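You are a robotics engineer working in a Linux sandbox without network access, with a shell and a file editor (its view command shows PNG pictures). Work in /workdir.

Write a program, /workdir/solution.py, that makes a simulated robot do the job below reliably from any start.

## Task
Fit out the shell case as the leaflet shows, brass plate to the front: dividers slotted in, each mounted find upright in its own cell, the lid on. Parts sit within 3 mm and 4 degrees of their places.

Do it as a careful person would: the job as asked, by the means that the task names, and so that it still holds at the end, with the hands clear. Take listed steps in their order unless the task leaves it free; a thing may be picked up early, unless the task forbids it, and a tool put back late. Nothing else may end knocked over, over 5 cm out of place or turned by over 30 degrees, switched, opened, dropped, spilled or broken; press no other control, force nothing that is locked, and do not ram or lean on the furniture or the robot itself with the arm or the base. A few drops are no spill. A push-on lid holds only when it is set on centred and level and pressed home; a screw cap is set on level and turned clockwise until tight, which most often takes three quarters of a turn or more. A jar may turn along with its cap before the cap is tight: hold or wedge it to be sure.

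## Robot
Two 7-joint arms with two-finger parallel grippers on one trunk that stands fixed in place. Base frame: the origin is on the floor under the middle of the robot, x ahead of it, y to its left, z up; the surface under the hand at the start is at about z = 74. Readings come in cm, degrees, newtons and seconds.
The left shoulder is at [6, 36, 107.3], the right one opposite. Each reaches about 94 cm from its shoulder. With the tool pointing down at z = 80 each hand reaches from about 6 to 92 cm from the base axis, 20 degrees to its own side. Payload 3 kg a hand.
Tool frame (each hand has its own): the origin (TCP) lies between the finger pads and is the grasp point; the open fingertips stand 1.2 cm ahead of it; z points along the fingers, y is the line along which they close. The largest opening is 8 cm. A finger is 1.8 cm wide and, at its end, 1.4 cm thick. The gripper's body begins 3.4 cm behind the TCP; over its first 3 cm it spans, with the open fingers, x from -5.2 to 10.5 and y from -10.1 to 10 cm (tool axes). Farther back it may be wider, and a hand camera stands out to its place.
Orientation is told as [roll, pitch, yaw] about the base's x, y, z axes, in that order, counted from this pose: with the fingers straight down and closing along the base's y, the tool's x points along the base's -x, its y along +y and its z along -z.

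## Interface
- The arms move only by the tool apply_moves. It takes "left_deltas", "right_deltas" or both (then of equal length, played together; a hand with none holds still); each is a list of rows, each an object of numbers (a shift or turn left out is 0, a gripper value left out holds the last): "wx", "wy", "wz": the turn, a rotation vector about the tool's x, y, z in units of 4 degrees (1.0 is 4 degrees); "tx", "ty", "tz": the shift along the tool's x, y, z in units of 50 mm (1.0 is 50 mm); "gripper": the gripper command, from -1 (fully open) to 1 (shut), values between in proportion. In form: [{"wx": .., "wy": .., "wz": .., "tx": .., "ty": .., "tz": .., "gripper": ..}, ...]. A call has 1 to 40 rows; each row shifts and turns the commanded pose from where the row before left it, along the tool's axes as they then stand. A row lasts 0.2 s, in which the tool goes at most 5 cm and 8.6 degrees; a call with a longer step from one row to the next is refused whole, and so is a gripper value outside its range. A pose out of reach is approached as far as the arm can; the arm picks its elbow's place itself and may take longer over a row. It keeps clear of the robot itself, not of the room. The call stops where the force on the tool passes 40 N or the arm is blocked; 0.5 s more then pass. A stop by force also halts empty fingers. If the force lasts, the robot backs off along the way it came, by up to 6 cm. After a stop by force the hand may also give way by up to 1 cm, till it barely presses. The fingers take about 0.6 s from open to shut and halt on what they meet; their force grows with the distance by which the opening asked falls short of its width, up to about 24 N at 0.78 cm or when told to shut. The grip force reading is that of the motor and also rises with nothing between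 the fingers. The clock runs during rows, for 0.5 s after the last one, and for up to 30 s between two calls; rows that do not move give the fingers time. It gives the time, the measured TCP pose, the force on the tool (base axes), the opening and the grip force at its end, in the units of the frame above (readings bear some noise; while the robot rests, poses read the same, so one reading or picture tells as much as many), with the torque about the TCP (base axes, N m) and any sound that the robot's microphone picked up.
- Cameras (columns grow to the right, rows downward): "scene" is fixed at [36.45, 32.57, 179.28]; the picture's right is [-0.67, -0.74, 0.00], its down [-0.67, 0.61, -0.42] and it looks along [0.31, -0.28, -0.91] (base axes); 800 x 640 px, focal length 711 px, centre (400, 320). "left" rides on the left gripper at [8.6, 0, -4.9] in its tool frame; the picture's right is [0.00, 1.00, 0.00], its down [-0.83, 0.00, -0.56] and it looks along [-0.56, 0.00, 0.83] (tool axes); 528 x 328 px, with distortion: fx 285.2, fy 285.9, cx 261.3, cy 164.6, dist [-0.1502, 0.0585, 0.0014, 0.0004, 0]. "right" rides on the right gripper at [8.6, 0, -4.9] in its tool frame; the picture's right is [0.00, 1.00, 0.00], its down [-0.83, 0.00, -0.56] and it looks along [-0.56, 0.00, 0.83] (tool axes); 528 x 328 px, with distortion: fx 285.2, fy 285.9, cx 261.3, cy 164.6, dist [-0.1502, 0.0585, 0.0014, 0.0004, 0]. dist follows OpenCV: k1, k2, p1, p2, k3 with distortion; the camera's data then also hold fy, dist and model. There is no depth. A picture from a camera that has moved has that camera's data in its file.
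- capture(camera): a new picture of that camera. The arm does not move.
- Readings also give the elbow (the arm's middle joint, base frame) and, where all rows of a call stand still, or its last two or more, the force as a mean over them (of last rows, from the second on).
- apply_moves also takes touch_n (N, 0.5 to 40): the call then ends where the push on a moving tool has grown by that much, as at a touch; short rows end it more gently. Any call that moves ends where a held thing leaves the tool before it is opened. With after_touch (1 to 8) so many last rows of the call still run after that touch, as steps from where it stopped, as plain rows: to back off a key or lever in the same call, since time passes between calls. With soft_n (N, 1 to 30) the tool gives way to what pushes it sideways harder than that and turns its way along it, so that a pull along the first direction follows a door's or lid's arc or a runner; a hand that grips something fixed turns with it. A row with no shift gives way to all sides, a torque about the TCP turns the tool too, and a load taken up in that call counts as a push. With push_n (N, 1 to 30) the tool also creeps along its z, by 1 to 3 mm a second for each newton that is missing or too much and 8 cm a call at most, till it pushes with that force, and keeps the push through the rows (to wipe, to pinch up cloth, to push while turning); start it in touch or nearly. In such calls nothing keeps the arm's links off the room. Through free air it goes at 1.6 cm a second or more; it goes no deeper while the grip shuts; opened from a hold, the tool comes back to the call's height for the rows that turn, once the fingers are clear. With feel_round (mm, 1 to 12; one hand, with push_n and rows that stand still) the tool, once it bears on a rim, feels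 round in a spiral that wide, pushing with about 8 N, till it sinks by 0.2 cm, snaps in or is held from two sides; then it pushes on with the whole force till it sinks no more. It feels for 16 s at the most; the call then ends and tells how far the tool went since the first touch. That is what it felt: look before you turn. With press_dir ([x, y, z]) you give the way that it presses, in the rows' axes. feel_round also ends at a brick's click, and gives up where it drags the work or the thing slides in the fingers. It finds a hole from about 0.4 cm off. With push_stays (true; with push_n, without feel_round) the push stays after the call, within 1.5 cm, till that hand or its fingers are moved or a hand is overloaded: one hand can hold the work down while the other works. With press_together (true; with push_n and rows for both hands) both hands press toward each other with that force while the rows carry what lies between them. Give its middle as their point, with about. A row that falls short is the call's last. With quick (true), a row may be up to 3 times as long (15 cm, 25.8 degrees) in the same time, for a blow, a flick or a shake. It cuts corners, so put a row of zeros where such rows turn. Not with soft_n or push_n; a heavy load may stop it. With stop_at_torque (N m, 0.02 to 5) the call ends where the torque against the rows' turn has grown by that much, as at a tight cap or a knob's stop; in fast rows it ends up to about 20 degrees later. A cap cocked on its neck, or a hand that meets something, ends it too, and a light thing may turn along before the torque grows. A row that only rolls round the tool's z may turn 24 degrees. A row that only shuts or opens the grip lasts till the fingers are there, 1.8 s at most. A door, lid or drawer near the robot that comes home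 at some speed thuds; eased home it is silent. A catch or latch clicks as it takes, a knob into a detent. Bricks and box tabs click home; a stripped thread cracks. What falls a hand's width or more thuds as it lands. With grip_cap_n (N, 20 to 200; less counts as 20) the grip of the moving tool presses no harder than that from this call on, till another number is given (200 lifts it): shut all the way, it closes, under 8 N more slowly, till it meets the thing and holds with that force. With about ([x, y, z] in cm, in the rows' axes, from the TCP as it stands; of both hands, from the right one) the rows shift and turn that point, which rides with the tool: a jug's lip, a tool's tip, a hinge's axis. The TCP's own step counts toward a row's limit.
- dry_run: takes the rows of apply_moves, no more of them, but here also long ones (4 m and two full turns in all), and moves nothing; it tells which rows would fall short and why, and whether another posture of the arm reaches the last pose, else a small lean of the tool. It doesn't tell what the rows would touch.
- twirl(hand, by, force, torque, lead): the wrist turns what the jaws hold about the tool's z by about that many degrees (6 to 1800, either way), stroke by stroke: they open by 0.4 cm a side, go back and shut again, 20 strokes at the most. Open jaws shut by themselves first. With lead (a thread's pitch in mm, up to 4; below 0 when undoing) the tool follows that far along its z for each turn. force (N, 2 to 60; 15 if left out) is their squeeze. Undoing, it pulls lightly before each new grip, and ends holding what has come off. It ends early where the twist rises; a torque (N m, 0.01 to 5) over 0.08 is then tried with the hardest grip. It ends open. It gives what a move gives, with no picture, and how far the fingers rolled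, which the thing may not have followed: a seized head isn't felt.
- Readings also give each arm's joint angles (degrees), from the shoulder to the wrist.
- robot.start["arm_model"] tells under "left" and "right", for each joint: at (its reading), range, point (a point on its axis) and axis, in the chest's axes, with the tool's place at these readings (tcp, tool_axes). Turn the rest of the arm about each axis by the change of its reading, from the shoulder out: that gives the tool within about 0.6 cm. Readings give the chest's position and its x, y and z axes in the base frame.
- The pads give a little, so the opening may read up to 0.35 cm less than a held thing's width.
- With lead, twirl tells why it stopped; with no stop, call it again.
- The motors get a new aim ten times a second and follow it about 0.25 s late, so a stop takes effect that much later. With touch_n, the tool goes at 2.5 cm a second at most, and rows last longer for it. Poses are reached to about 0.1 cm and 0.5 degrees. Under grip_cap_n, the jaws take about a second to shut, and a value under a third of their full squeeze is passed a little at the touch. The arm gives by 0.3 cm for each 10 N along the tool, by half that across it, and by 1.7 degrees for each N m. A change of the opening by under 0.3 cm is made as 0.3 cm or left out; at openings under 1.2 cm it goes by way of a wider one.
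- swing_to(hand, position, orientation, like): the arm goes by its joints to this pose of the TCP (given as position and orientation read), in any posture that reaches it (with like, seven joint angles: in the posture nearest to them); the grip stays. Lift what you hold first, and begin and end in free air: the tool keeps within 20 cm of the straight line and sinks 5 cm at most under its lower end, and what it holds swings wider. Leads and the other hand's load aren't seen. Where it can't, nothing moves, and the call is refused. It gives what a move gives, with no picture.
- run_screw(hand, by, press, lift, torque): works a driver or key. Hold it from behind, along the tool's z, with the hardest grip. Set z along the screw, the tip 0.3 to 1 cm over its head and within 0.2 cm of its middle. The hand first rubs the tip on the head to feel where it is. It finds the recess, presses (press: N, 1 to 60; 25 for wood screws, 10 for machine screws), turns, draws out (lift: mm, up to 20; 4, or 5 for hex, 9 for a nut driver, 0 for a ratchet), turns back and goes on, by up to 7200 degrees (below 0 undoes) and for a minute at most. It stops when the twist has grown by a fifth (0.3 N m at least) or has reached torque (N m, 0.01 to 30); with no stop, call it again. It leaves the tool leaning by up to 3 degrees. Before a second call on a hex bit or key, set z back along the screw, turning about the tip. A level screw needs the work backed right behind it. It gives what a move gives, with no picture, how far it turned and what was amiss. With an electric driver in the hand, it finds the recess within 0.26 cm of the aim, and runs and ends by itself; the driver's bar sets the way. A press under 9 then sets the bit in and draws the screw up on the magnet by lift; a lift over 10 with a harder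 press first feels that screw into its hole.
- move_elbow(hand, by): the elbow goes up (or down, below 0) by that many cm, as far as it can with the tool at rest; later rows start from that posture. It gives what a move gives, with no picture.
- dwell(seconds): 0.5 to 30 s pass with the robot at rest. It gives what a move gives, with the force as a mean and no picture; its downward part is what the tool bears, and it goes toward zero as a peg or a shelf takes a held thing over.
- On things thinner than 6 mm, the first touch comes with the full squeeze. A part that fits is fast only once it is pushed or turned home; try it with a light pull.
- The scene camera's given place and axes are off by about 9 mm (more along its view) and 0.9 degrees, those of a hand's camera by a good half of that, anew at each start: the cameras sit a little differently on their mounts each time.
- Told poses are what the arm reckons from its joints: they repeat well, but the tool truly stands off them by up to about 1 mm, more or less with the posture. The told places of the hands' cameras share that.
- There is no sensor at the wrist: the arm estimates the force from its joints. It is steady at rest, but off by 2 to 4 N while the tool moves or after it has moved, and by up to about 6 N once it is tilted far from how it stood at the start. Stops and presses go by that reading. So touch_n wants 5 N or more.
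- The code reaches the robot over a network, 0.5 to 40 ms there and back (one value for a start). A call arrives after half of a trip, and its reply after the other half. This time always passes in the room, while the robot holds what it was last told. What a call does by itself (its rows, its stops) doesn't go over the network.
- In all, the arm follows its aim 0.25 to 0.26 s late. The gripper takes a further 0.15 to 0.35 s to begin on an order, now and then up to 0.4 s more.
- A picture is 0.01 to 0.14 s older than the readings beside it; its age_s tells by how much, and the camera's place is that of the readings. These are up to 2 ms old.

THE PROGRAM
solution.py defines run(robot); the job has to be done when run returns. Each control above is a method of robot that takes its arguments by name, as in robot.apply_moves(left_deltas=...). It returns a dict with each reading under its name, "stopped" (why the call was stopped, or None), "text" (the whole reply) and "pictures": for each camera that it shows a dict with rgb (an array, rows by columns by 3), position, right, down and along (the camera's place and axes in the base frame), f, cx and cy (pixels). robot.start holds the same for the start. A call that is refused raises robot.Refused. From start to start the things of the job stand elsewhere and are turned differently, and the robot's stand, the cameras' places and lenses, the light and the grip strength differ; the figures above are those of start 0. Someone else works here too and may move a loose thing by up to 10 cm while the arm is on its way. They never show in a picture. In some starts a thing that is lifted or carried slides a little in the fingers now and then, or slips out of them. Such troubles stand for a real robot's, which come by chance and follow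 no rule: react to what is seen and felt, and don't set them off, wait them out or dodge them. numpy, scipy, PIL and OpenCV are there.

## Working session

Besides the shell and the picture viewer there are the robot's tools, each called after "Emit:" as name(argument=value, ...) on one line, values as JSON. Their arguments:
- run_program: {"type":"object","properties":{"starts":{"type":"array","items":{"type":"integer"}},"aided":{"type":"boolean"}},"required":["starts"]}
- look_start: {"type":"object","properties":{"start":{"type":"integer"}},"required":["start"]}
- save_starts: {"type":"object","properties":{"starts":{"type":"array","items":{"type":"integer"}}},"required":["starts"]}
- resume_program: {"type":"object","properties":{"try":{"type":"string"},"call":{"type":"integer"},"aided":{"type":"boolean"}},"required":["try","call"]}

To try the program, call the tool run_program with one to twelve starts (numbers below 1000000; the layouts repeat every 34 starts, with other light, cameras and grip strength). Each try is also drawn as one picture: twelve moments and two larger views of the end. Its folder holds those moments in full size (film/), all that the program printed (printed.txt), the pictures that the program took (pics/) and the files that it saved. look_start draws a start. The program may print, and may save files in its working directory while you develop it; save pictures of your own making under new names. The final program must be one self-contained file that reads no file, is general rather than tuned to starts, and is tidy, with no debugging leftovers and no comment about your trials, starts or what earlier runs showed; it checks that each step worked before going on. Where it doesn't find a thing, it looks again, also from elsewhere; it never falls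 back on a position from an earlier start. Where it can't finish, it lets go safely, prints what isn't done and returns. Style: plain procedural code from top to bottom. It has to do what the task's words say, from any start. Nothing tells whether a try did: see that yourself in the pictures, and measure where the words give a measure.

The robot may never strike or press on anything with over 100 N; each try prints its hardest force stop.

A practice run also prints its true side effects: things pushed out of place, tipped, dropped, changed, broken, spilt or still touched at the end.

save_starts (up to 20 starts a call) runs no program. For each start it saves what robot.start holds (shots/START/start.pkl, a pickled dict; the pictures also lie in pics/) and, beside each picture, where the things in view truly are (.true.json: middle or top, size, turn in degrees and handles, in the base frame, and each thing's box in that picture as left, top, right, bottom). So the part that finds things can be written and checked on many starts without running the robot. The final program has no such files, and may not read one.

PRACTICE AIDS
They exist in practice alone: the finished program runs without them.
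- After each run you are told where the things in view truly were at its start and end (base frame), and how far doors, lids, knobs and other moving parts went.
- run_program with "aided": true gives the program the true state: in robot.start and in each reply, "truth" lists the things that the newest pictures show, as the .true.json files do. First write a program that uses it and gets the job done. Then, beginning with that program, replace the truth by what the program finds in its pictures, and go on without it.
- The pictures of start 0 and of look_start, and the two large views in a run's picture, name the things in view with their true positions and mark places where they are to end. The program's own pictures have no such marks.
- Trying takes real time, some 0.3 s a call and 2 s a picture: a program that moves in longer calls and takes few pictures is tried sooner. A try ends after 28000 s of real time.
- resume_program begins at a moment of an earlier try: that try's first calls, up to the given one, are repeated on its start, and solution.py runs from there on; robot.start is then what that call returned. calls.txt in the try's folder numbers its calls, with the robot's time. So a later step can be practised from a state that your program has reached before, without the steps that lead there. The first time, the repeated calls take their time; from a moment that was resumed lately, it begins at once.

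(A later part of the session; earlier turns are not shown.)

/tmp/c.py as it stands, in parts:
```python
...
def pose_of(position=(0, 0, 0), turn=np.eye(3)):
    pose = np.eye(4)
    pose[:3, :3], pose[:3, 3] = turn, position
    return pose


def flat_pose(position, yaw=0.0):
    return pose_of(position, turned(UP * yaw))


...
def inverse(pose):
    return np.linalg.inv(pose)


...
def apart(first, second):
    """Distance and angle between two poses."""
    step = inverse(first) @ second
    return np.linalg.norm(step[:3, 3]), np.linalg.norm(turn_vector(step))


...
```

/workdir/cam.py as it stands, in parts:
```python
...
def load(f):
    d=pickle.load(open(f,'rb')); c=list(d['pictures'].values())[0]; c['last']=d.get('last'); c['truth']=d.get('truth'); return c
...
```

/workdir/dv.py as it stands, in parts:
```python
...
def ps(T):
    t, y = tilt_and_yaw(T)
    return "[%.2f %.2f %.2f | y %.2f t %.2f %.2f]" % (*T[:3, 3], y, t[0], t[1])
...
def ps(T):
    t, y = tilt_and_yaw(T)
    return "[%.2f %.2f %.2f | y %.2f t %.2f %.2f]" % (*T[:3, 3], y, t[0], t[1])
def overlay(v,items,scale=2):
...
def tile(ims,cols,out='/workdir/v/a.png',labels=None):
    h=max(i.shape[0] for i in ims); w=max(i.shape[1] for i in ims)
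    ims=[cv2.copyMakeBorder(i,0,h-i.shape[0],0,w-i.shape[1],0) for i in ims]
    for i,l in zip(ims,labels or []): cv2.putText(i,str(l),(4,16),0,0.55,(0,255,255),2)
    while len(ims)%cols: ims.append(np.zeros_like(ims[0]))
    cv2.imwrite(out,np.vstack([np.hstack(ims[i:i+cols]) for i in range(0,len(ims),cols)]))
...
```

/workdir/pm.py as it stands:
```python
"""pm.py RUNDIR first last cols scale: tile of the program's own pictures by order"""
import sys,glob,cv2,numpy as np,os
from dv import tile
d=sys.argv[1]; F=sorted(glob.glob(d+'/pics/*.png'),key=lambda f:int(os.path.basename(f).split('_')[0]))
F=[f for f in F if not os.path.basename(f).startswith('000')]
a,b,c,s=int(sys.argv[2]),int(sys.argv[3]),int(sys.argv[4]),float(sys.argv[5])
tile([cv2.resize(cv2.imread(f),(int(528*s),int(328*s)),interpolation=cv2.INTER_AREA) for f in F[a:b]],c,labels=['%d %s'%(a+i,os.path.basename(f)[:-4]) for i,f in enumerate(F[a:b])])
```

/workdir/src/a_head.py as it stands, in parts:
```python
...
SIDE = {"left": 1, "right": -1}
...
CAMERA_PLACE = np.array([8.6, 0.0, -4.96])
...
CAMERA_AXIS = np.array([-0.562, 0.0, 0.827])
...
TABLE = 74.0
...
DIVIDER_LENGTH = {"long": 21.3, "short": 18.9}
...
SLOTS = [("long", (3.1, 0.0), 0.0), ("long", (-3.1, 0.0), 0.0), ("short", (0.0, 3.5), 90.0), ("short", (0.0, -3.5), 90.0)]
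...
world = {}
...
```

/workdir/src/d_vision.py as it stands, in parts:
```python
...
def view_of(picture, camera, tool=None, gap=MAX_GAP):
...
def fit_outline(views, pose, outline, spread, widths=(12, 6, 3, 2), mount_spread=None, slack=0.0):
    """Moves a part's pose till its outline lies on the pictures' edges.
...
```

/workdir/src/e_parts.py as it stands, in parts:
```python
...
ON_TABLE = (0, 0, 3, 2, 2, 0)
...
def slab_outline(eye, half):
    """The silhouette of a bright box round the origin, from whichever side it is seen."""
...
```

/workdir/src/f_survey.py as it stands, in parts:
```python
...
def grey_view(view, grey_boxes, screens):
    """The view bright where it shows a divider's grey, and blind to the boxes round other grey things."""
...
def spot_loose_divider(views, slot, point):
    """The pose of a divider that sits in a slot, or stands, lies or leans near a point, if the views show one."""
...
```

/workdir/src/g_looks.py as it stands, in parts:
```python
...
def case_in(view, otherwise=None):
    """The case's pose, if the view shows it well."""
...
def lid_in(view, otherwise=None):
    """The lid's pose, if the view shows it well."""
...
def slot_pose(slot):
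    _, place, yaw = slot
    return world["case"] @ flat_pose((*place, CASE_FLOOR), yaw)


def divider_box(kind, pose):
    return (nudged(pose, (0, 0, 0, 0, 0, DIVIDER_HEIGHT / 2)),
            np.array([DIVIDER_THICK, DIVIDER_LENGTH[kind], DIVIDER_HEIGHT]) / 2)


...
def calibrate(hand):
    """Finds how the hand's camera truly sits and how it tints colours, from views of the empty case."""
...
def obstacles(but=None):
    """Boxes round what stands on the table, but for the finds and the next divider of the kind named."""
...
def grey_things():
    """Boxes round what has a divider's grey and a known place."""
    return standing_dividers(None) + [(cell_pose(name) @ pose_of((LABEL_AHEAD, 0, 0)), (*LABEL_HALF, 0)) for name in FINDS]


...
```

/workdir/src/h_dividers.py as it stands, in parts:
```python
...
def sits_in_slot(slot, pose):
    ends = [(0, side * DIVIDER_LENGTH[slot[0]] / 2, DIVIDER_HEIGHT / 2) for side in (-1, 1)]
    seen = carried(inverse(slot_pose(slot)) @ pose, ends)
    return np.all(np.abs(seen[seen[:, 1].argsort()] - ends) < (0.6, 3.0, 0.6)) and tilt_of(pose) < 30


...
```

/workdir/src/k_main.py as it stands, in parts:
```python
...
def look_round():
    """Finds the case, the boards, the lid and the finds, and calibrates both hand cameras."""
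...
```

View /workdir/v/a.png

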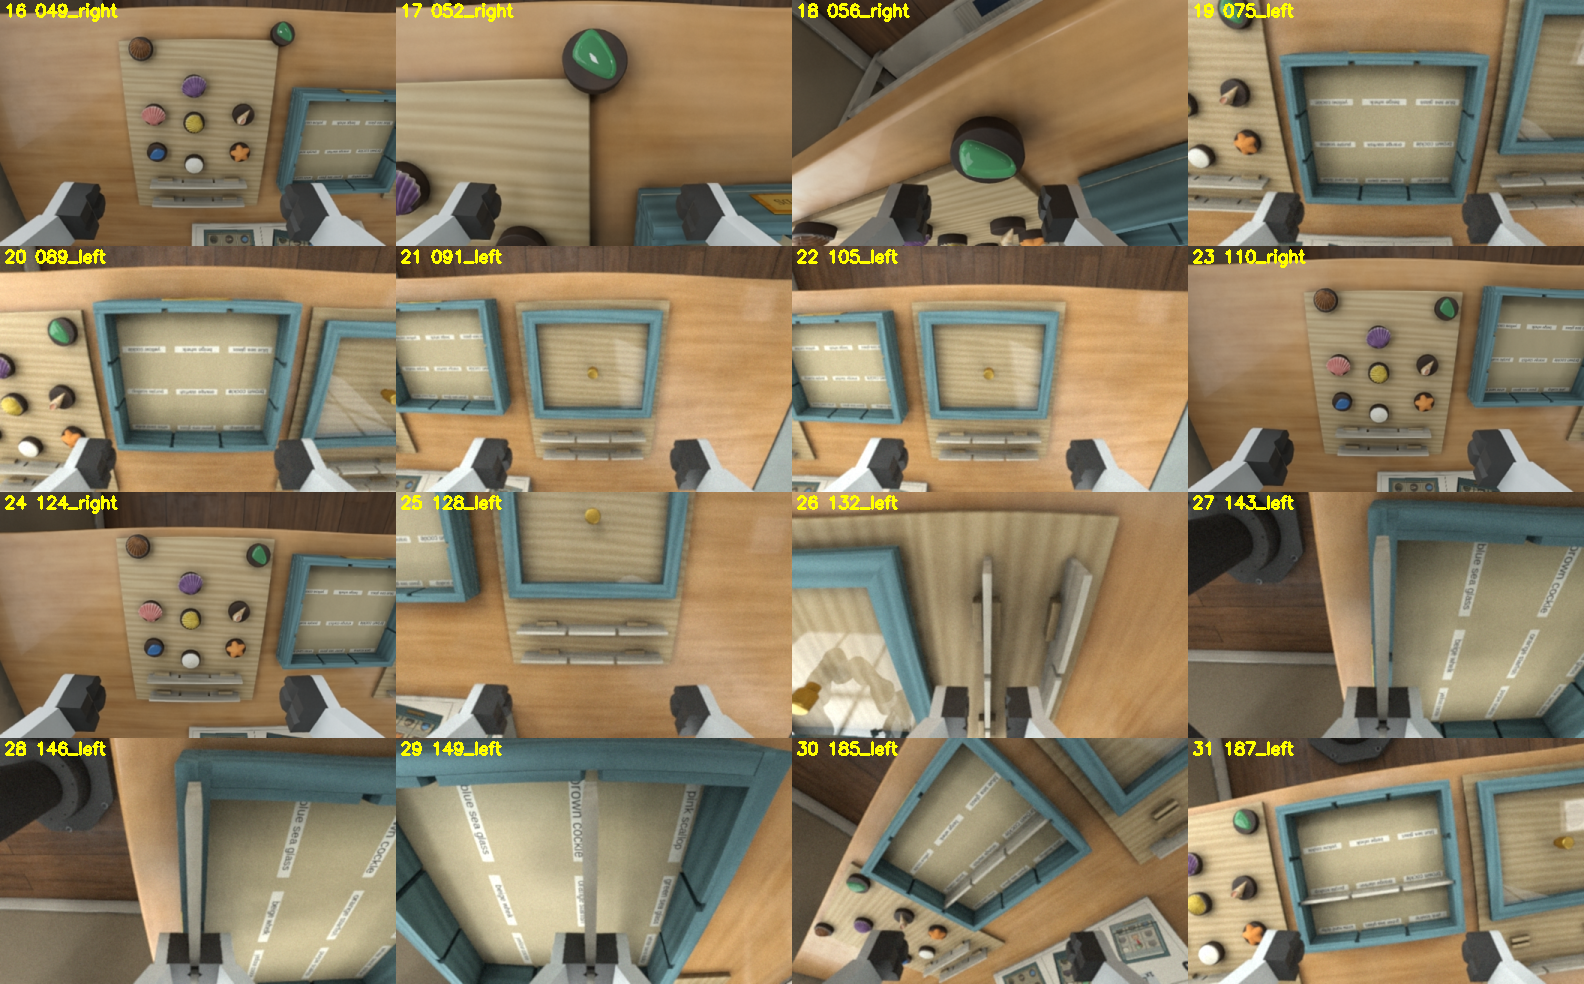

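```bash
cd /workdir && cat > cy.py <<'E'
"""cy.py RUNDIR: the case's pose in each of the program's pictures (uncalibrated)"""
from dv import *
import json,os
d=sys.argv[1]; F=sorted(glob.glob(d+'/pics/*.png'),key=lambda f:int(os.path.basename(f).split('_')[0]))
F=[f for f in F if not os.path.basename(f).startswith('000')]
C=("left","right","scene")
world.update(mount={c:np.zeros(6) for c in C},gains={c:np.ones(3,np.float32) for c in C},skew={c:np.eye(4) for c in C})
case=flat_pose((float(sys.argv[2]),float(sys.argv[3]),TABLE))
for i,f in enumerate(F):
    if i<20 or 'scene' in f: continue
    p=json.load(open(f[:-4]+'.json')); p['rgb']=cv2.imread(f)[:,:,::-1]
    v=view_of(p,f.split('_')[-1][:-4])
    fits=[fit_outline([v],case@flat_pose((x,0,0),y),case_outline,ON_TABLE,(20,12,6,3,2),slack=2) for x,y in((0,0),(4,0),(0,-6))]
    pose,share,db=max(fits,key=lambda f:f[1])
    if share>.6 and db.max()<.2:
        if apart(pose,case)[0]>.7 or apart(pose,case)[1]>1.3: print(i,os.path.basename(f),ps(pose),round(share,2))
        case=pose
E
python3 cy.py runs/066_start163 65 4.6; python3 pm.py runs/066_start163 108 132 4 0.75
```

```text
23 110_right.png [64.19 4.50 74.00 | y -0.67 t 0.00 0.00] 1.0
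41 253_right.png [64.20 5.15 74.00 | y -0.90 t 0.00 0.00] 1.0
46 307_left.png [64.90 4.66 74.00 | y -0.45 t 0.00 0.00] 0.92
49 316_right.png [64.06 5.14 74.00 | y -0.67 t 0.00 0.00] 1.0
54 371_left.png [65.19 4.74 74.00 | y -0.60 t 0.00 0.00] 0.91
58 402_left.png [64.92 5.74 74.00 | y -8.89 t 0.00 0.00] 0.88
103 835_left.png [64.87 5.70 74.00 | y -8.94 t 0.00 0.00] 0.83
113 918_left.png [69.97 5.10 74.00 | y -9.23 t 0.00 0.00] 0.92
125 1000_right.png [68.67 4.97 74.00 | y -9.42 t 0.00 0.00] 0.61
126 1004_left.png [69.85 5.04 74.00 | y -9.43 t 0.00 0.00] 0.77
```

View /workdir/v/a.png

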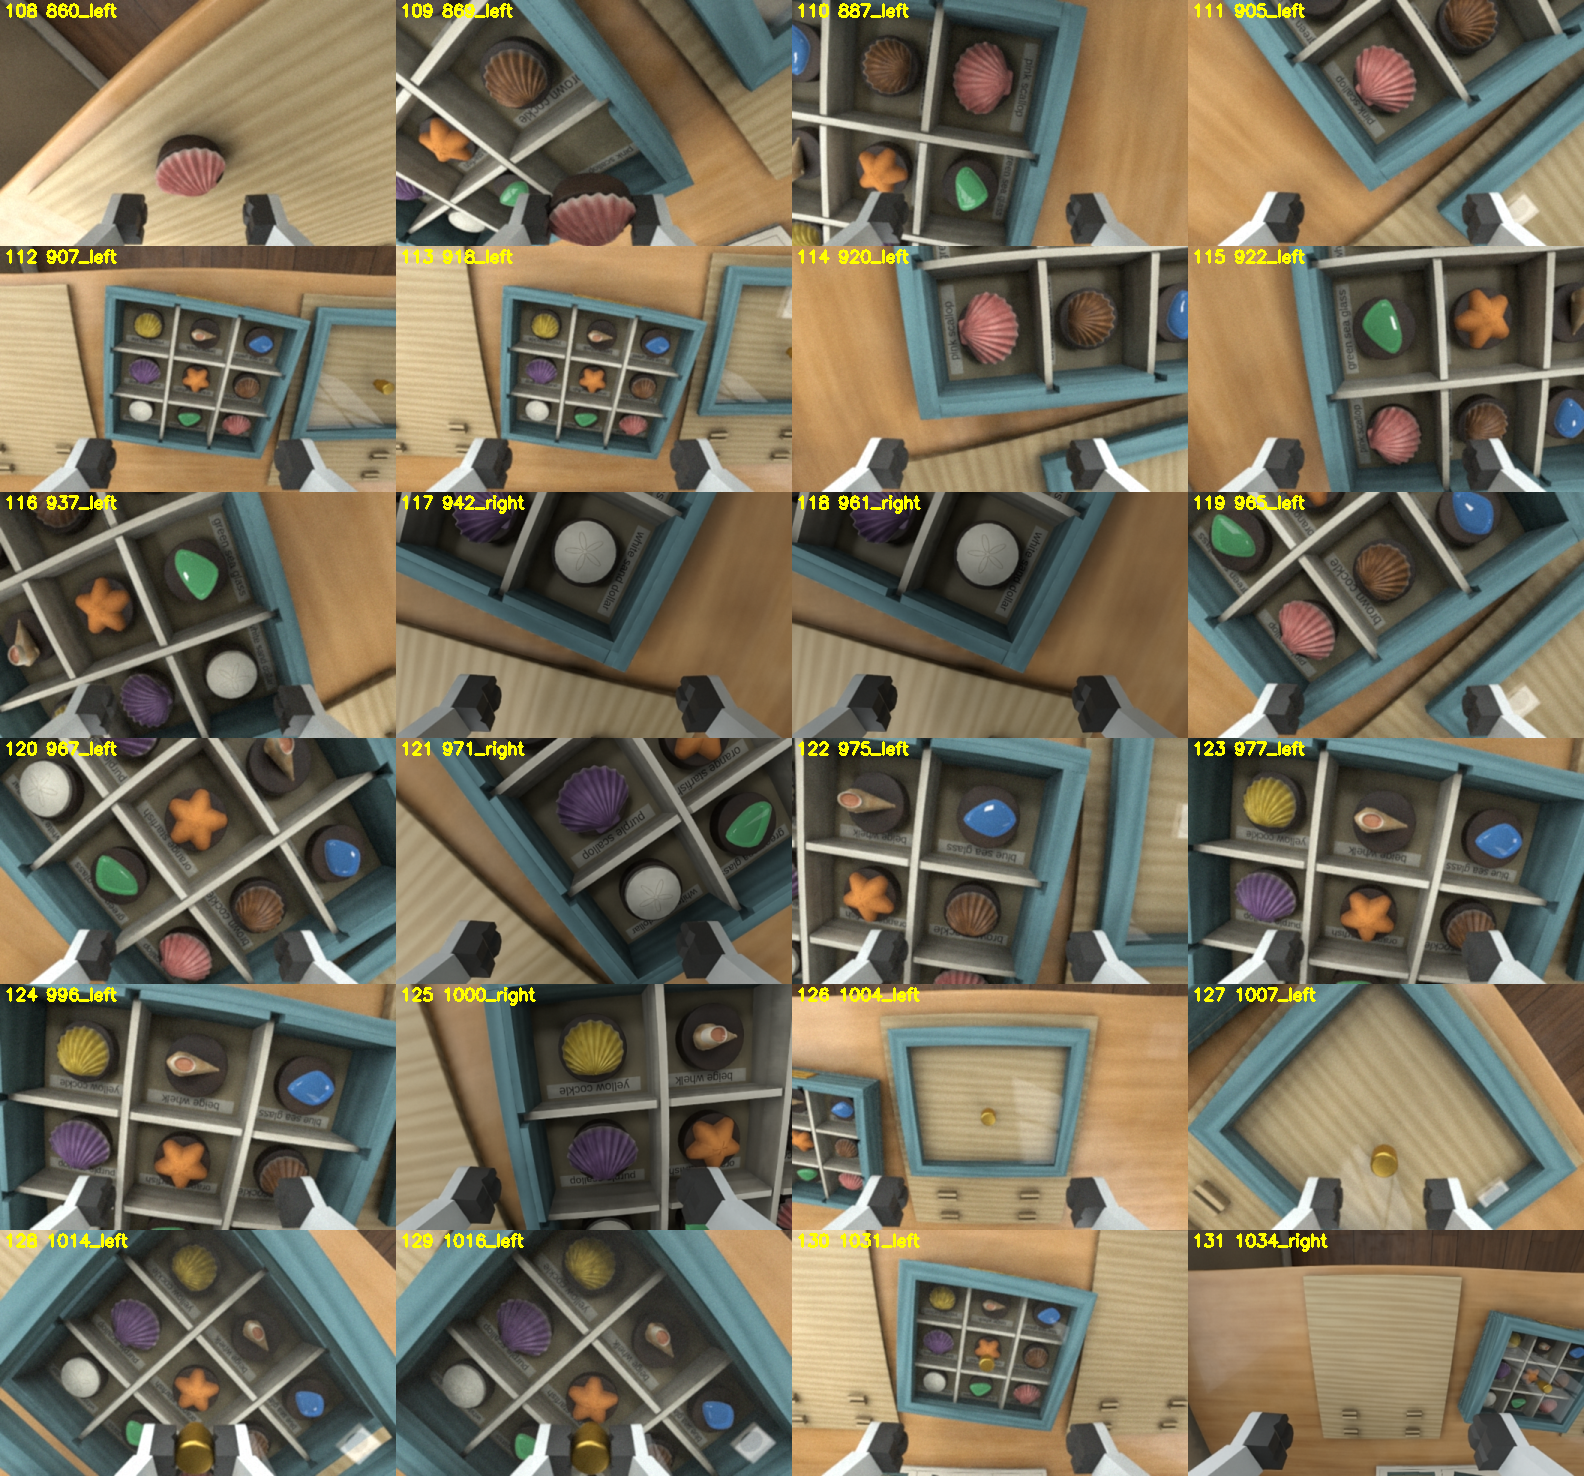

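```bash
cd /workdir && python3 pm.py runs/066_start163 52 61 3 0.9; sed -n 345,385p runs/066_start163/calls.txt | tr '\n' ';'
```

```text
345 596.8 s apply_moves;346 597.7 s apply_moves;347 598.6 s apply_moves;348 599.6 s apply_moves;349 600.5 s apply_moves;350 601.4 s apply_moves;351 603.6 s apply_moves;352 604.7 s apply_moves;353 607.2 s apply_moves;354 609.1 s apply_moves;355 611.6 s apply_moves;356 611.6 s capture;357 618.6 s apply_moves;358 618.6 s capture;359 625.8 s apply_moves;360 625.8 s capture;361 627.8 s apply_moves;362 629.7 s apply_moves;363 629.8 s capture;364 630.9 s apply_moves;365 633.4 s apply_moves;366 633.5 s capture;367 634.4 s apply_moves;368 635.4 s apply_moves;369 636.3 s apply_moves;370 637.3 s apply_moves;371 638.2 s apply_moves;372 639.1 s apply_moves;373 640.0 s apply_moves;374 643.2 s apply_moves;375 644.1 s apply_moves;376 645.8 s apply_moves;377 646.7 s apply_moves;378 647.6 s apply_moves;379 648.6 s apply_moves;380 649.5 s apply_moves;381 650.4 s apply_moves;382 651.3 s apply_moves;383 655.2 s apply_moves;384 656.2 s apply_moves;385 657.1 s apply_moves;
```

View /workdir/v/a.png

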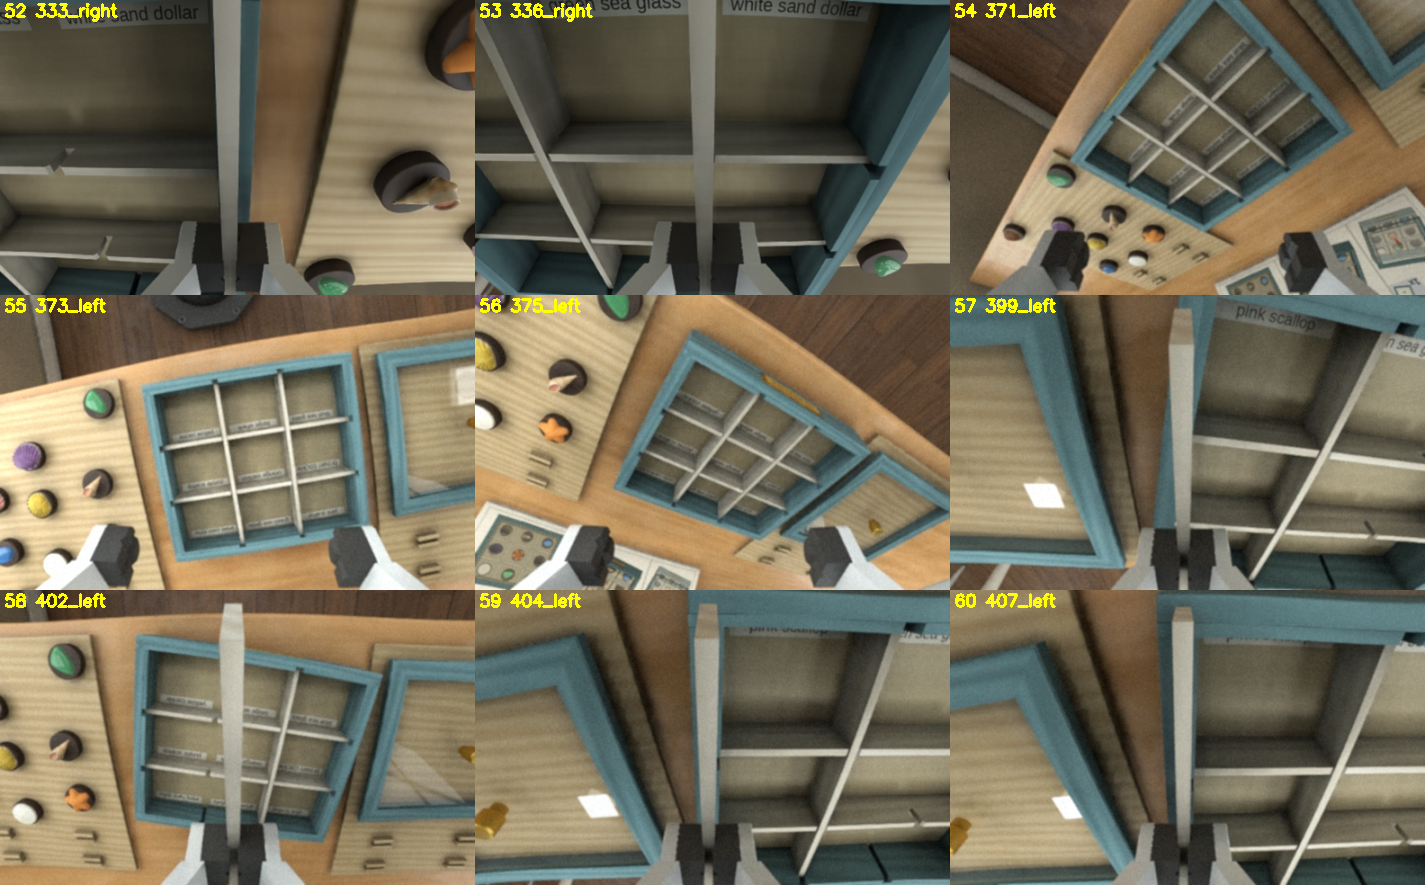

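```bash
cd /workdir && cat > rp.py <<'E'
"""offline replay of a clean run's pictures: setup(dir) calibrates; pv(i) gives a view"""
from dv import *
import json,os
G=calibrate.__globals__
S={}
def pv(i,gap=8.0):
    f=S['F'][i]; p=json.load(open(f[:-4]+'.json')); p['rgb']=cv2.imread(f)[:,:,::-1]; cam=f.split('_')[-1][:-4]
    if cam=='scene': v=view_of(p,cam)
    else:
        C=pose_of(p['position'],Rotation.from_matrix(np.array([p['right'],p['down'],p['along']]).T).as_matrix())
        ax=np.array([(0,1,0),(-CAMERA_AXIS[2],0,CAMERA_AXIS[0]),CAMERA_AXIS]).T
        tool=world['skew'][cam]@C@inverse(pose_of(CAMERA_PLACE,Rotation.from_matrix(ax).as_matrix()))@world['offset'][cam]
        v=view_of(p,cam,tool,gap)
    v['n']=i; return v
def setup(d):
    F=sorted(glob.glob(d+'/pics/*.png'),key=lambda f:int(os.path.basename(f).split('_')[0]))
    S['F']=[f for f in F if not os.path.basename(f).startswith('000')]; S['i']=0
    C=("left","right","scene")
    world.update(holding=None,boards={},stock={},finds={},taken={k:0 for k in DIVIDER_LENGTH},loose={k:[] for k in DIVIDER_LENGTH},slotted=[],placed=[],shut=False,
      mount={c:np.zeros(6) for c in C},gains={c:np.ones(3,np.float32) for c in C},skew={c:np.eye(4) for c in C},offset={h:np.eye(4) for h in SIDE},aim={h:np.eye(4) for h in SIDE})
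    def nxt(*a,**k): S['i']+=1; return pv(S['i']-1)
    G['look']=G['look_from_afar']=nxt; G['park']=lambda h:None
    look_round()
E
cat > t75.py <<'E'
from rp import *
setup('runs/066_start163')
world['case']=flat_pose((64.8,4.7,TABLE)); world['taken']={'long':2,'short':2}; world['slotted']=SLOTS[:3]
views=[pv(i) for i in (54,55,56)]
world['lid']=lid_in(views[1],world['lid']); world['case']=case_in(views[1],world['case'])
world['boards']['left'][0,3]-=1.7;world['boards']['right'][0,3]-=3.2
pose=spot_loose_divider(views,SLOTS[3],slot_pose(SLOTS[3])[:3,3]+(0,0,0.8))
print(ps(inverse(slot_pose(SLOTS[3]))@pose),sits_in_slot(SLOTS[3],pose))
half=divider_box('short',pose)
ims=[overlay(v,[(half[0],lambda eye:slab_outline(eye,half[1]))],2.5)[100:750,250:1100] for v in views]+[overlay(grey_view(views[0],grey_things(),obstacles()),[],2.5)[100:750,250:1100]]
tile(ims,2)
E
python3 t75.py | cut -c1-170
```

```text
calibrate left 0.98 [-0.03 -0.13 -0.18  0.09 -0.17 -0.17] [73.85 4.42 74.00 | y 0.09 t 0.00 0.00]
   evened [ 0.1  -0.27 -0.01  0.15 -0.15 -0.2 ] [73.82 4.48 74.00 | y -0.18 t 0.00 0.00]
   fingers left 0.99 [-0.02  0.03  0.04]
calibrate right 0.97 [-0.21  0.44 -0.27  0.06  0.59  0.85] [73.85 4.51 74.00 | y 0.14 t 0.00 0.00]
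   evened [-0.17  0.26 -0.06  0.14  0.58  0.83] [73.81 4.49 74.00 | y -0.13 t 0.00 0.00]
   fingers right 0.97 [-0.01  0.01 -0.01]
   board 15 [72.25 32.45 74.00 | y 0.64 t 0.00 0.00] [72.25 32.43 74.00 | y 0.38 t 0.00 0.00] 0.92
   board 16 [72.95 -23.58 74.00 | y -0.04 t 0.00 0.00] [72.95 -23.56 74.00 | y -0.17 t 0.00 0.00] 0.95
   bar [64.56 1.38 76.64 | y 88.00 t -0.02 -0.56] [64.56 1.38 76.41 | y 89.30 t 7.69 0.10] share 0.73 grey 1.84 other 0.05
   bar [64.56 1.38 76.64 | y 87.85 t -30.00 0.54] [64.57 1.35 76.99 | y 89.36 t -13.22 0.60] share 0.75 grey 1.82 other 0.05
   bar [64.56 1.38 76.64 | y 87.67 t -59.98 1.75] [63.99 1.42 76.71 | y 89.16 t -67.72 6.22] share 0.50 grey 1.21 other 0.46
   bar [64.56 1.38 76.64 | y 87.44 t -89.95 3.14] [63.71 1.09 76.10 | y 89.36 t -71.52 0.43] share 0.57 grey 1.18 other 0.47
   bar [64.56 1.38 76.64 | y 87.02 t -119.90 4.87] [63.59 1.60 76.22 | y 89.03 t -127.30 1.72] share 0.59 grey 1.23 other 0.47
   bar [64.56 1.38 76.64 | y 85.89 t -149.79 7.79] [63.90 1.38 76.43 | y 88.10 t -172.76 3.76] share 0.63 grey 1.73 other 0.05
   bar [67.56 1.29 76.66 | y 88.00 t -0.04 -1.27] [66.33 1.28 76.40 | y 89.36 t 4.06 0.04] share 0.61 grey 1.76 other 0.02
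   bar [67.56 1.29 76.66 | y 87.66 t -30.02 -0.10] [66.40 1.32 76.96 | y 89.36 t -13.20 0.62] share 0.70 grey 1.67 other 0.03
   bar [67.56 1.29 76.66 | y 87.27 t -59.99 1.33] [66.71 1.32 76.65 | y 88.96 t -67.22 5.17] share 0.50 grey 1.12 other 0.39
   bar [67.56 1.29 76.66 | y 86.73 t -89.95 3.14] [66.92 1.07 76.11 | y 89.39 t -72.08 0.53] share 0.60 grey 1.11 other 0.40
   bar [67.56 1.29 76.66 | y 85.80 t -119.86 5.72] [66.98 1.56 76.23 | y 88.75 t -126.64 1.96] share 0.57 grey 1.16 other 0.37
   bar [67.56 1.29 76.66 | y 83.27 t -149.57 10.97] [66.16 1.47 76.73 | y 88.48 t -177.30 3.46] share 0.61 grey 1.74 other 0.02
   bar [61.56 1.39 76.62 | y -90.00 t 0.00 -1.18] [63.79 1.38 76.44 | y -90.48 t 6.79 -0.33] share 0.61 grey 1.72 other 0.07
   bar [61.56 1.39 76.62 | y -89.68 t 30.00 -1.07] [63.41 1.38 76.43 | y -90.61 t 7.13 -0.15] share 0.60 grey 1.68 other 0.09
   bar [61.56 1.39 76.62 | y -89.32 t 60.00 -0.71] [61.45 1.62 76.21 | y -90.54 t 52.69 -0.82] share 0.41 grey 1.07 other 0.72
   bar [61.56 1.39 76.62 | y -88.82 t 90.00 0.00] [61.15 1.11 76.09 | y -90.17 t 108.40 -0.60] share 0.42 grey 0.99 other 0.79
   bar [61.56 1.39 76.62 | y -87.96 t 119.98 1.42] [61.54 1.27 76.37 | y -81.81 t 109.10 7.14] share 0.44 grey 1.07 other 0.74
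   bar [61.56 1.39 76.62 | y -85.61 t 149.88 5.33] [62.64 1.37 77.03 | y -91.93 t 166.42 -3.75] share 0.59 grey 1.57 other 0.21
   bar [64.86 1.39 76.50 | y 89.24 t 0.00 0.00] [64.87 1.48 76.54 | y 89.22 t 0.03 -0.00] share 0.51 grey 1.86 other 0.05
   slot 1.08 best 1.31
   score 1.31 ['0.63', '0.27']
[-0.34 0.31 0.52 | y 0.13 t 0.43 13.23] True
```

```bash
cd /workdir && cmp solution.py sol_v2.py && echo same && wc solution.py && python3 -m py_compile solution.py && grep -n -i -E "open\(|pickle|truth|debug|np\.load|imread|imwrite|trial|start [0-9]" solution.py; grep -n "print(" solution.py; ls; ls 066 066/* | head -80
```

```text
same
  2408  14483 113810 solution.py
2134:    print(f"The {name} may sit a little off its place.")
2407:            print(f"Stopped: {trouble}. Not fitted: {', '.join(undone()) or 'nothing'}.")
__pycache__
bias.py
boardrows.pkl
cam.py
cellrows.pkl
cellstat.py
cellstat2.py
chk.py
clean.py
cy.py
data.py
dragstat.py
dstat.py
dstat2.py
dv.py
e1.py
e10.py
e11.py
e12.py
e13.py
e14.py
e15.py
e16.py
e17.py
e18.py
e19.py
e2.py
e20.py
e21.py
e22.py
e23.py
e24.py
e25.py
e26.py
e27.py
e28.py
e29.py
e3.py
e30.py
e31.py
e32.py
e33.py
e4.py
e5.py
e6.py
e7.py
e8.py
e9.py
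ed.py
end066.txt
fallen_cases.pkl
firststat.py
fit0.py
full.py
heldviews.pkl
hp.npy
judge.py
lf.py
lg.sh
lib0.py
lidviews.pkl
m0_left.npy
m0_right.npy
mk.sh
mkstate.py
mont.py
old_case_part.txt
p.py
p1.py
p54.py
p54b.py
p54c.py
p54d.py
p55.py
p57.py
p57b.py
p57c.py
p60.py
p61.py
p62.py
p63.py
p64.py
p65.py
p66.py
p67.py
pc.py
pics
pm.py
pv.py
rel.py
roomstat.py
rp.py
rs.py
runs
sd.py
shots
slidestat.py
sm.py
sol_v1.py
sol_v2.py
solution.py
sr.py
src
src_bak_042
src_bak_044
src_bak_048
src_bak_053
src_bak_056
src_bak_058
src_bak_059
src_bak_061
src_bak_063
src_bak_066
start0
state.py
strayfits.pkl
t1.py
t10.py
t11.py
t12.py
t13.py
t14.py
t15.py
t16.py
t17.py
t18.py
t19.py
t2.py
t20.py
t21.py
t22.py
t23.py
t24.py
t25.py
t26.py
t27.py
t28.py
t3.py
t30.py
t31.py
t32.py
t33.py
t34.py
t35.py
t36.py
t37.py
t38.py
t4.py
t40.py
t41.py
t42.py
t43.py
t44.py
t45.py
t46.py
t47.py
t48.py
t49.py
t5.py
t50.py
t51.py
t52.py
t53.py
t54.py
t55.py
t56.py
t6.py
t60.py
t61.py
t62.py
t63.py
t64.py
t65.py
t66.py
t67.py
t68.py
t69.py
t7.py
t70.py
t71.py
t72.py
t73.py
t74.py
t75.py
t8.py
t9.py
t_sd.py
t_sd2.py
t_w.py
t_w2.py
tr.py
vls: cannot access '066': No such file or directory
ls: cannot access '066/*': No such file or directory
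```

```bash
cd /workdir; sed -n 1,200p solution.py
```

```text
"""Fits out the shell case: long dividers, short dividers, nine mounted finds, lid.

Lengths are in cm and angles in degrees. A pose is a 4 x 4 matrix in the base frame. A part's
origin is the middle of its underside; the case's x axis points away from its brass plate.
"""
from contextlib import suppress
from itertools import product

import cv2
import numpy as np
from scipy import ndimage
from scipy.optimize import least_squares, linprog
from scipy.spatial.transform import Rotation

# The robot.
SHOULDER = {"left": np.array([6.0, 36.0, 107.3]), "right": np.array([6.0, -36.0, 107.3])}
SIDE = {"left": 1, "right": -1}
OTHER = {"left": "right", "right": "left"}
ARM_LENGTH = 71.9
WRIST_BACK, WRIST_ASIDE = 20.7, 8.8
WRIST_MIDDLE, WRIST_SWING = 45.0, 147.0
ELBOW_OUT = 51.0
FINGERTIP, FINGER_HALF, FINGER_THICK = 1.2, 0.88, 1.57
PAD_THICK, PAD_END = 0.965, 0.98
MAX_GAP = 8.0
CAMERA_PLACE = np.array([8.6, 0.0, -4.96])
CAMERA_CORNER = (11.0, 0.0, -4.6)
CAMERA_AXIS = np.array([-0.562, 0.0, 0.827])
TOOL_DOWN = np.diag([-1.0, 1.0, -1.0])
UP = np.array([0.0, 0.0, 1.0])
TOUCH, JAM = 6.0, 12.0

# The parts.
TABLE = 74.0
CLEAR = TABLE + 10
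BOARD_HALF, BOARD_THICK = (17.0, 13.0), 0.8
HOLDERS_AHEAD, HOLDERS_ASIDE, HOLDER_HALF = (9.8, 14.6), 6.5, (0.9, 1.55, 0.7)
CASE_HALF, CASE_INSIDE, CASE_HEIGHT, CASE_FLOOR = (10.3, 11.5), (9.1, 10.3), 4.6, 1.2
CASE_DEPTH = CASE_HEIGHT - CASE_FLOOR
CELL_PITCH, CELL_HALF = (6.2, 7.0), (2.9, 3.3)
LABEL_AHEAD, LABEL_HALF = 2.3, (0.44, 2.9)
DIVIDER_LENGTH = {"long": 21.3, "short": 18.9}
DIVIDER_THICK, DIVIDER_HEIGHT = 0.4, 2.6
NOTCHES = {"long": (3.5, 2.0), "short": (3.1, 0.6)}
MOUNT_RADIUS, MOUNT_HEIGHT, SHELL_TOP = 1.9, 1.2, 2.4
LID_LIP, LID_TOP, LID_FRAME, KNOB_TOP = 0.6, 1.4, 1.95, 3.4
WOOD, FELT, BRASS, CELL_LIGHT = (0.397, 0.345, 0.258), (0.379, 0.35, 0.272), (0.47, 0.37, 0.16), 130.0

# The leaflet's plan: where the dividers stand, and the finds from the far left to the near right.
SLOTS = [("long", (3.1, 0.0), 0.0), ("long", (-3.1, 0.0), 0.0), ("short", (0.0, 3.5), 90.0), ("short", (0.0, -3.5), 90.0)]
FINDS = ["pink scallop", "green sea glass", "white sand dollar",
         "brown cockle", "orange starfish", "purple scallop",
         "blue sea glass", "beige whelk", "yellow cockle"]

# Per find: the shell's red, green and blue share and brightness; the dark share near it and farther out.
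FIND_LOOKS = {"pink scallop": (0.447, 0.288, 0.265, 1.14, 0.07, 0),
              "green sea glass": (0.257, 0.444, 0.299, 0.77, 0.50, 0),
              "white sand dollar": (0.347, 0.341, 0.313, 1.30, 0.13, 0),
              "brown cockle": (0.463, 0.323, 0.214, 0.70, 0.29, 0),
              "orange starfish": (0.499, 0.330, 0.171, 1.25, 0.25, 0),
              "purple scallop": (0.357, 0.268, 0.374, 0.72, 0.11, 0),
              "blue sea glass": (0.208, 0.331, 0.461, 0.90, 0.55, 0),
              "beige whelk": (0.399, 0.338, 0.261, 1.03, 0.58, 0),
              "yellow cockle": (0.452, 0.387, 0.161, 1.07, 0.25, 0)}
LOOKS_SPREAD, LOOKS_MOST = (0.018, 0.01, 0.018, 0.18, 0.12, 0.12), (99, 99, 99, 6, 5, 5)

# The shells, turned as in the leaflet: their rims (half or a fifth of a regular one), where ribs meet.
SHELL_RIM = {
    "green sea glass": ((0.06, -1.63), (0.9, -1.0), (1.25, -0.31), (1.12, 0.08), (-0.02, 1.31), (-0.45, 1.5),
                        (-0.89, 1.06), (-0.99, 0.4), (-0.75, -0.75), (-0.49, -1.43), (-0.26, -1.66)),
    "blue sea glass": ((0.25, -1.4), (0.72, -0.96), (1.09, 0.06), (1.11, 0.47), (0.68, 1.24), (-0.03, 1.66),
                       (-0.82, 0.99), (-1.05, 0.3), (-0.67, -0.56), (0.0, -1.29)),
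    "beige whelk": ((0, -1.78), (0.65, -1.22), (0.72, -0.72), (0.1, 1.3), (-0.1, 1.3), (-0.72, -0.72), (-0.65, -1.22)),
    "cockle": ((1.44, 0), (1.33, 0.93), (0.84, 1.48), (0.34, 1.65), (0.11, 1.61), (-0.21, 1.63), (-0.43, 1.49),
               (-0.7, 1.44), (-0.84, 1.24), (-1.12, 1.08), (-1.2, 0.81), (-1.41, 0.57), (-1.39, 0.3), (-1.49, 0)),
    "scallop": ((1.7, 0), (1.68, 0.65), (1.25, 0.8), (0.9, 1.57), (0.5, 1.93), (0, 2.05), (-0.69, 1.88),
                (-1.41, 1.18), (-1.62, 0.5), (-1.66, 0)),
    "orange starfish": ((1.75, -0.17), (1.75, 0.23), (0.92, 0.7)),
    "white sand dollar": ((1.67, 0), (1.59, 0.52), (1.35, 0.98), (0.98, 1.35))}
RIM_HEIGHT = 1.4
HINGE = {"scallop": 1.55, "cockle": 1.5}
FIVEFOLD = ("orange starfish", "white sand dollar")
PALE = ("beige whelk", "white sand dollar")
PETAL_ANGLE = 53.5

# How the work is done: the case's place, the TCP's height on a part, the fingertips' in a cell.
CASE_WORKS_AT, MOST_PULL, MAY_STAY = 65.0, 9.0, 4.0
SLIDE_STEP = 0.4
DIVIDER_GRIPS, DIVIDER_GAP, DIVIDER_CARRY = (2.2, 2.8), 1.8, TABLE + 8.6
ENDS_AHEAD = {"long": (7.0, 4.0), "short": (7.6, 4.0)}
LYING_GAP, HANDOVER = 3.6, (58.0, 0.0, 100.0)
KNOB_GRIP, KNOB_LEAN, LID_CARRY = 3.05, 22.0, TABLE + 10.2
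FIND_GRIPS, FIND_GAP, FIND_CARRY = (1.45, 2.0), 4.8, TABLE + 7.4
FIND_SQUEEZE, FIND_WIDTHS, DIVIDER_WIDTHS, FIND_LEAN = 3.3, (3.5, 4.3), (0.2, 0.6), 22.0
CELL_YAWS, SCALLOP_TWIST = (38, -38, 142, -142), 1.7
TIPS_IN_MIDDLE, TIPS_AT_WALL = 0.9, 1.6
FIND_OFF, FIND_OFF_LATER = (0.17, 2.4), (0.07, 0.8)

# What the program knows at the moment; run() fills it.
world = {}


class Trouble(Exception):
    """A step cannot be finished."""


class Slipped(Exception):
    """The carried part has left the fingers; tells the tool's pose at that moment."""


# ---------------------------------------------------------------- geometry

def turned(vector):
    return Rotation.from_rotvec(vector, degrees=True).as_matrix()


def turn_vector(matrix):
    return Rotation.from_matrix(matrix[:3, :3]).as_rotvec(degrees=True)


def pose_of(position=(0, 0, 0), turn=np.eye(3)):
    pose = np.eye(4)
    pose[:3, :3], pose[:3, 3] = turn, position
    return pose


def flat_pose(position, yaw=0.0):
    return pose_of(position, turned(UP * yaw))


def shifted(pose, shift):
    return pose_of(shift) @ pose


def at_height(pose, z):
    return shifted(pose, UP * (z - pose[2, 3]))


def nudged(pose, change):
    """The pose turned by change[:3] and shifted by change[3:] in its own axes."""
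    return pose @ pose_of(change[3:], turned(change[:3]))


def inverse(pose):
    return np.linalg.inv(pose)


def carried(pose, points):
    return np.asarray(points, float) @ pose[:3, :3].T + pose[:3, 3]


def unit(vectors):
    return vectors / np.maximum(np.linalg.norm(vectors, axis=-1, keepdims=True), 1e-9)


def wrapped(angle, period=360.0):
    return (angle + period / 2) % period - period / 2


def heading(vector):
    return np.degrees(np.arctan2(vector[1], vector[0]))


def tilt_and_yaw(turn):
    """Splits a turn into a yaw followed by a tilt about a level axis."""
    axis = turn[:3, 2]
    tilt = unit(np.cross(UP, axis)) * np.degrees(np.arccos(np.clip(axis[2], -1, 1)))
    return tilt, heading(turned(-tilt) @ turn[:3, 0])


def tilt_of(pose):
    return np.degrees(np.arccos(np.clip(pose[2, 2], -1, 1)))


def yaw_of(pose):
    return tilt_and_yaw(pose)[1]


def apart(first, second):
    """Distance and angle between two poses."""
    step = inverse(first) @ second
    return np.linalg.norm(step[:3, 3]), np.linalg.norm(turn_vector(step))


def beyond_edge(pose, half, points):
    """How far points lie outside a rectangle, as seen from above; negative inside."""
    over = np.abs(carried(inverse(pose), points)[..., :2]) - half
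    return np.linalg.norm(np.maximum(over, 0), axis=-1) + np.minimum(over.max(-1), 0)


def tool_pose(position, yaw=0.0, lean=0.0):
    """Fingers down; a positive lean about their closing line lifts the camera's side."""
    return pose_of(position, turned(UP * yaw) @ turned([0, lean, 0]) @ TOOL_DOWN)


# ---------------------------------------------------------------- moving the arms

def reading(hand, name):
    return world["reply"][f"{hand}_{name}"]
```

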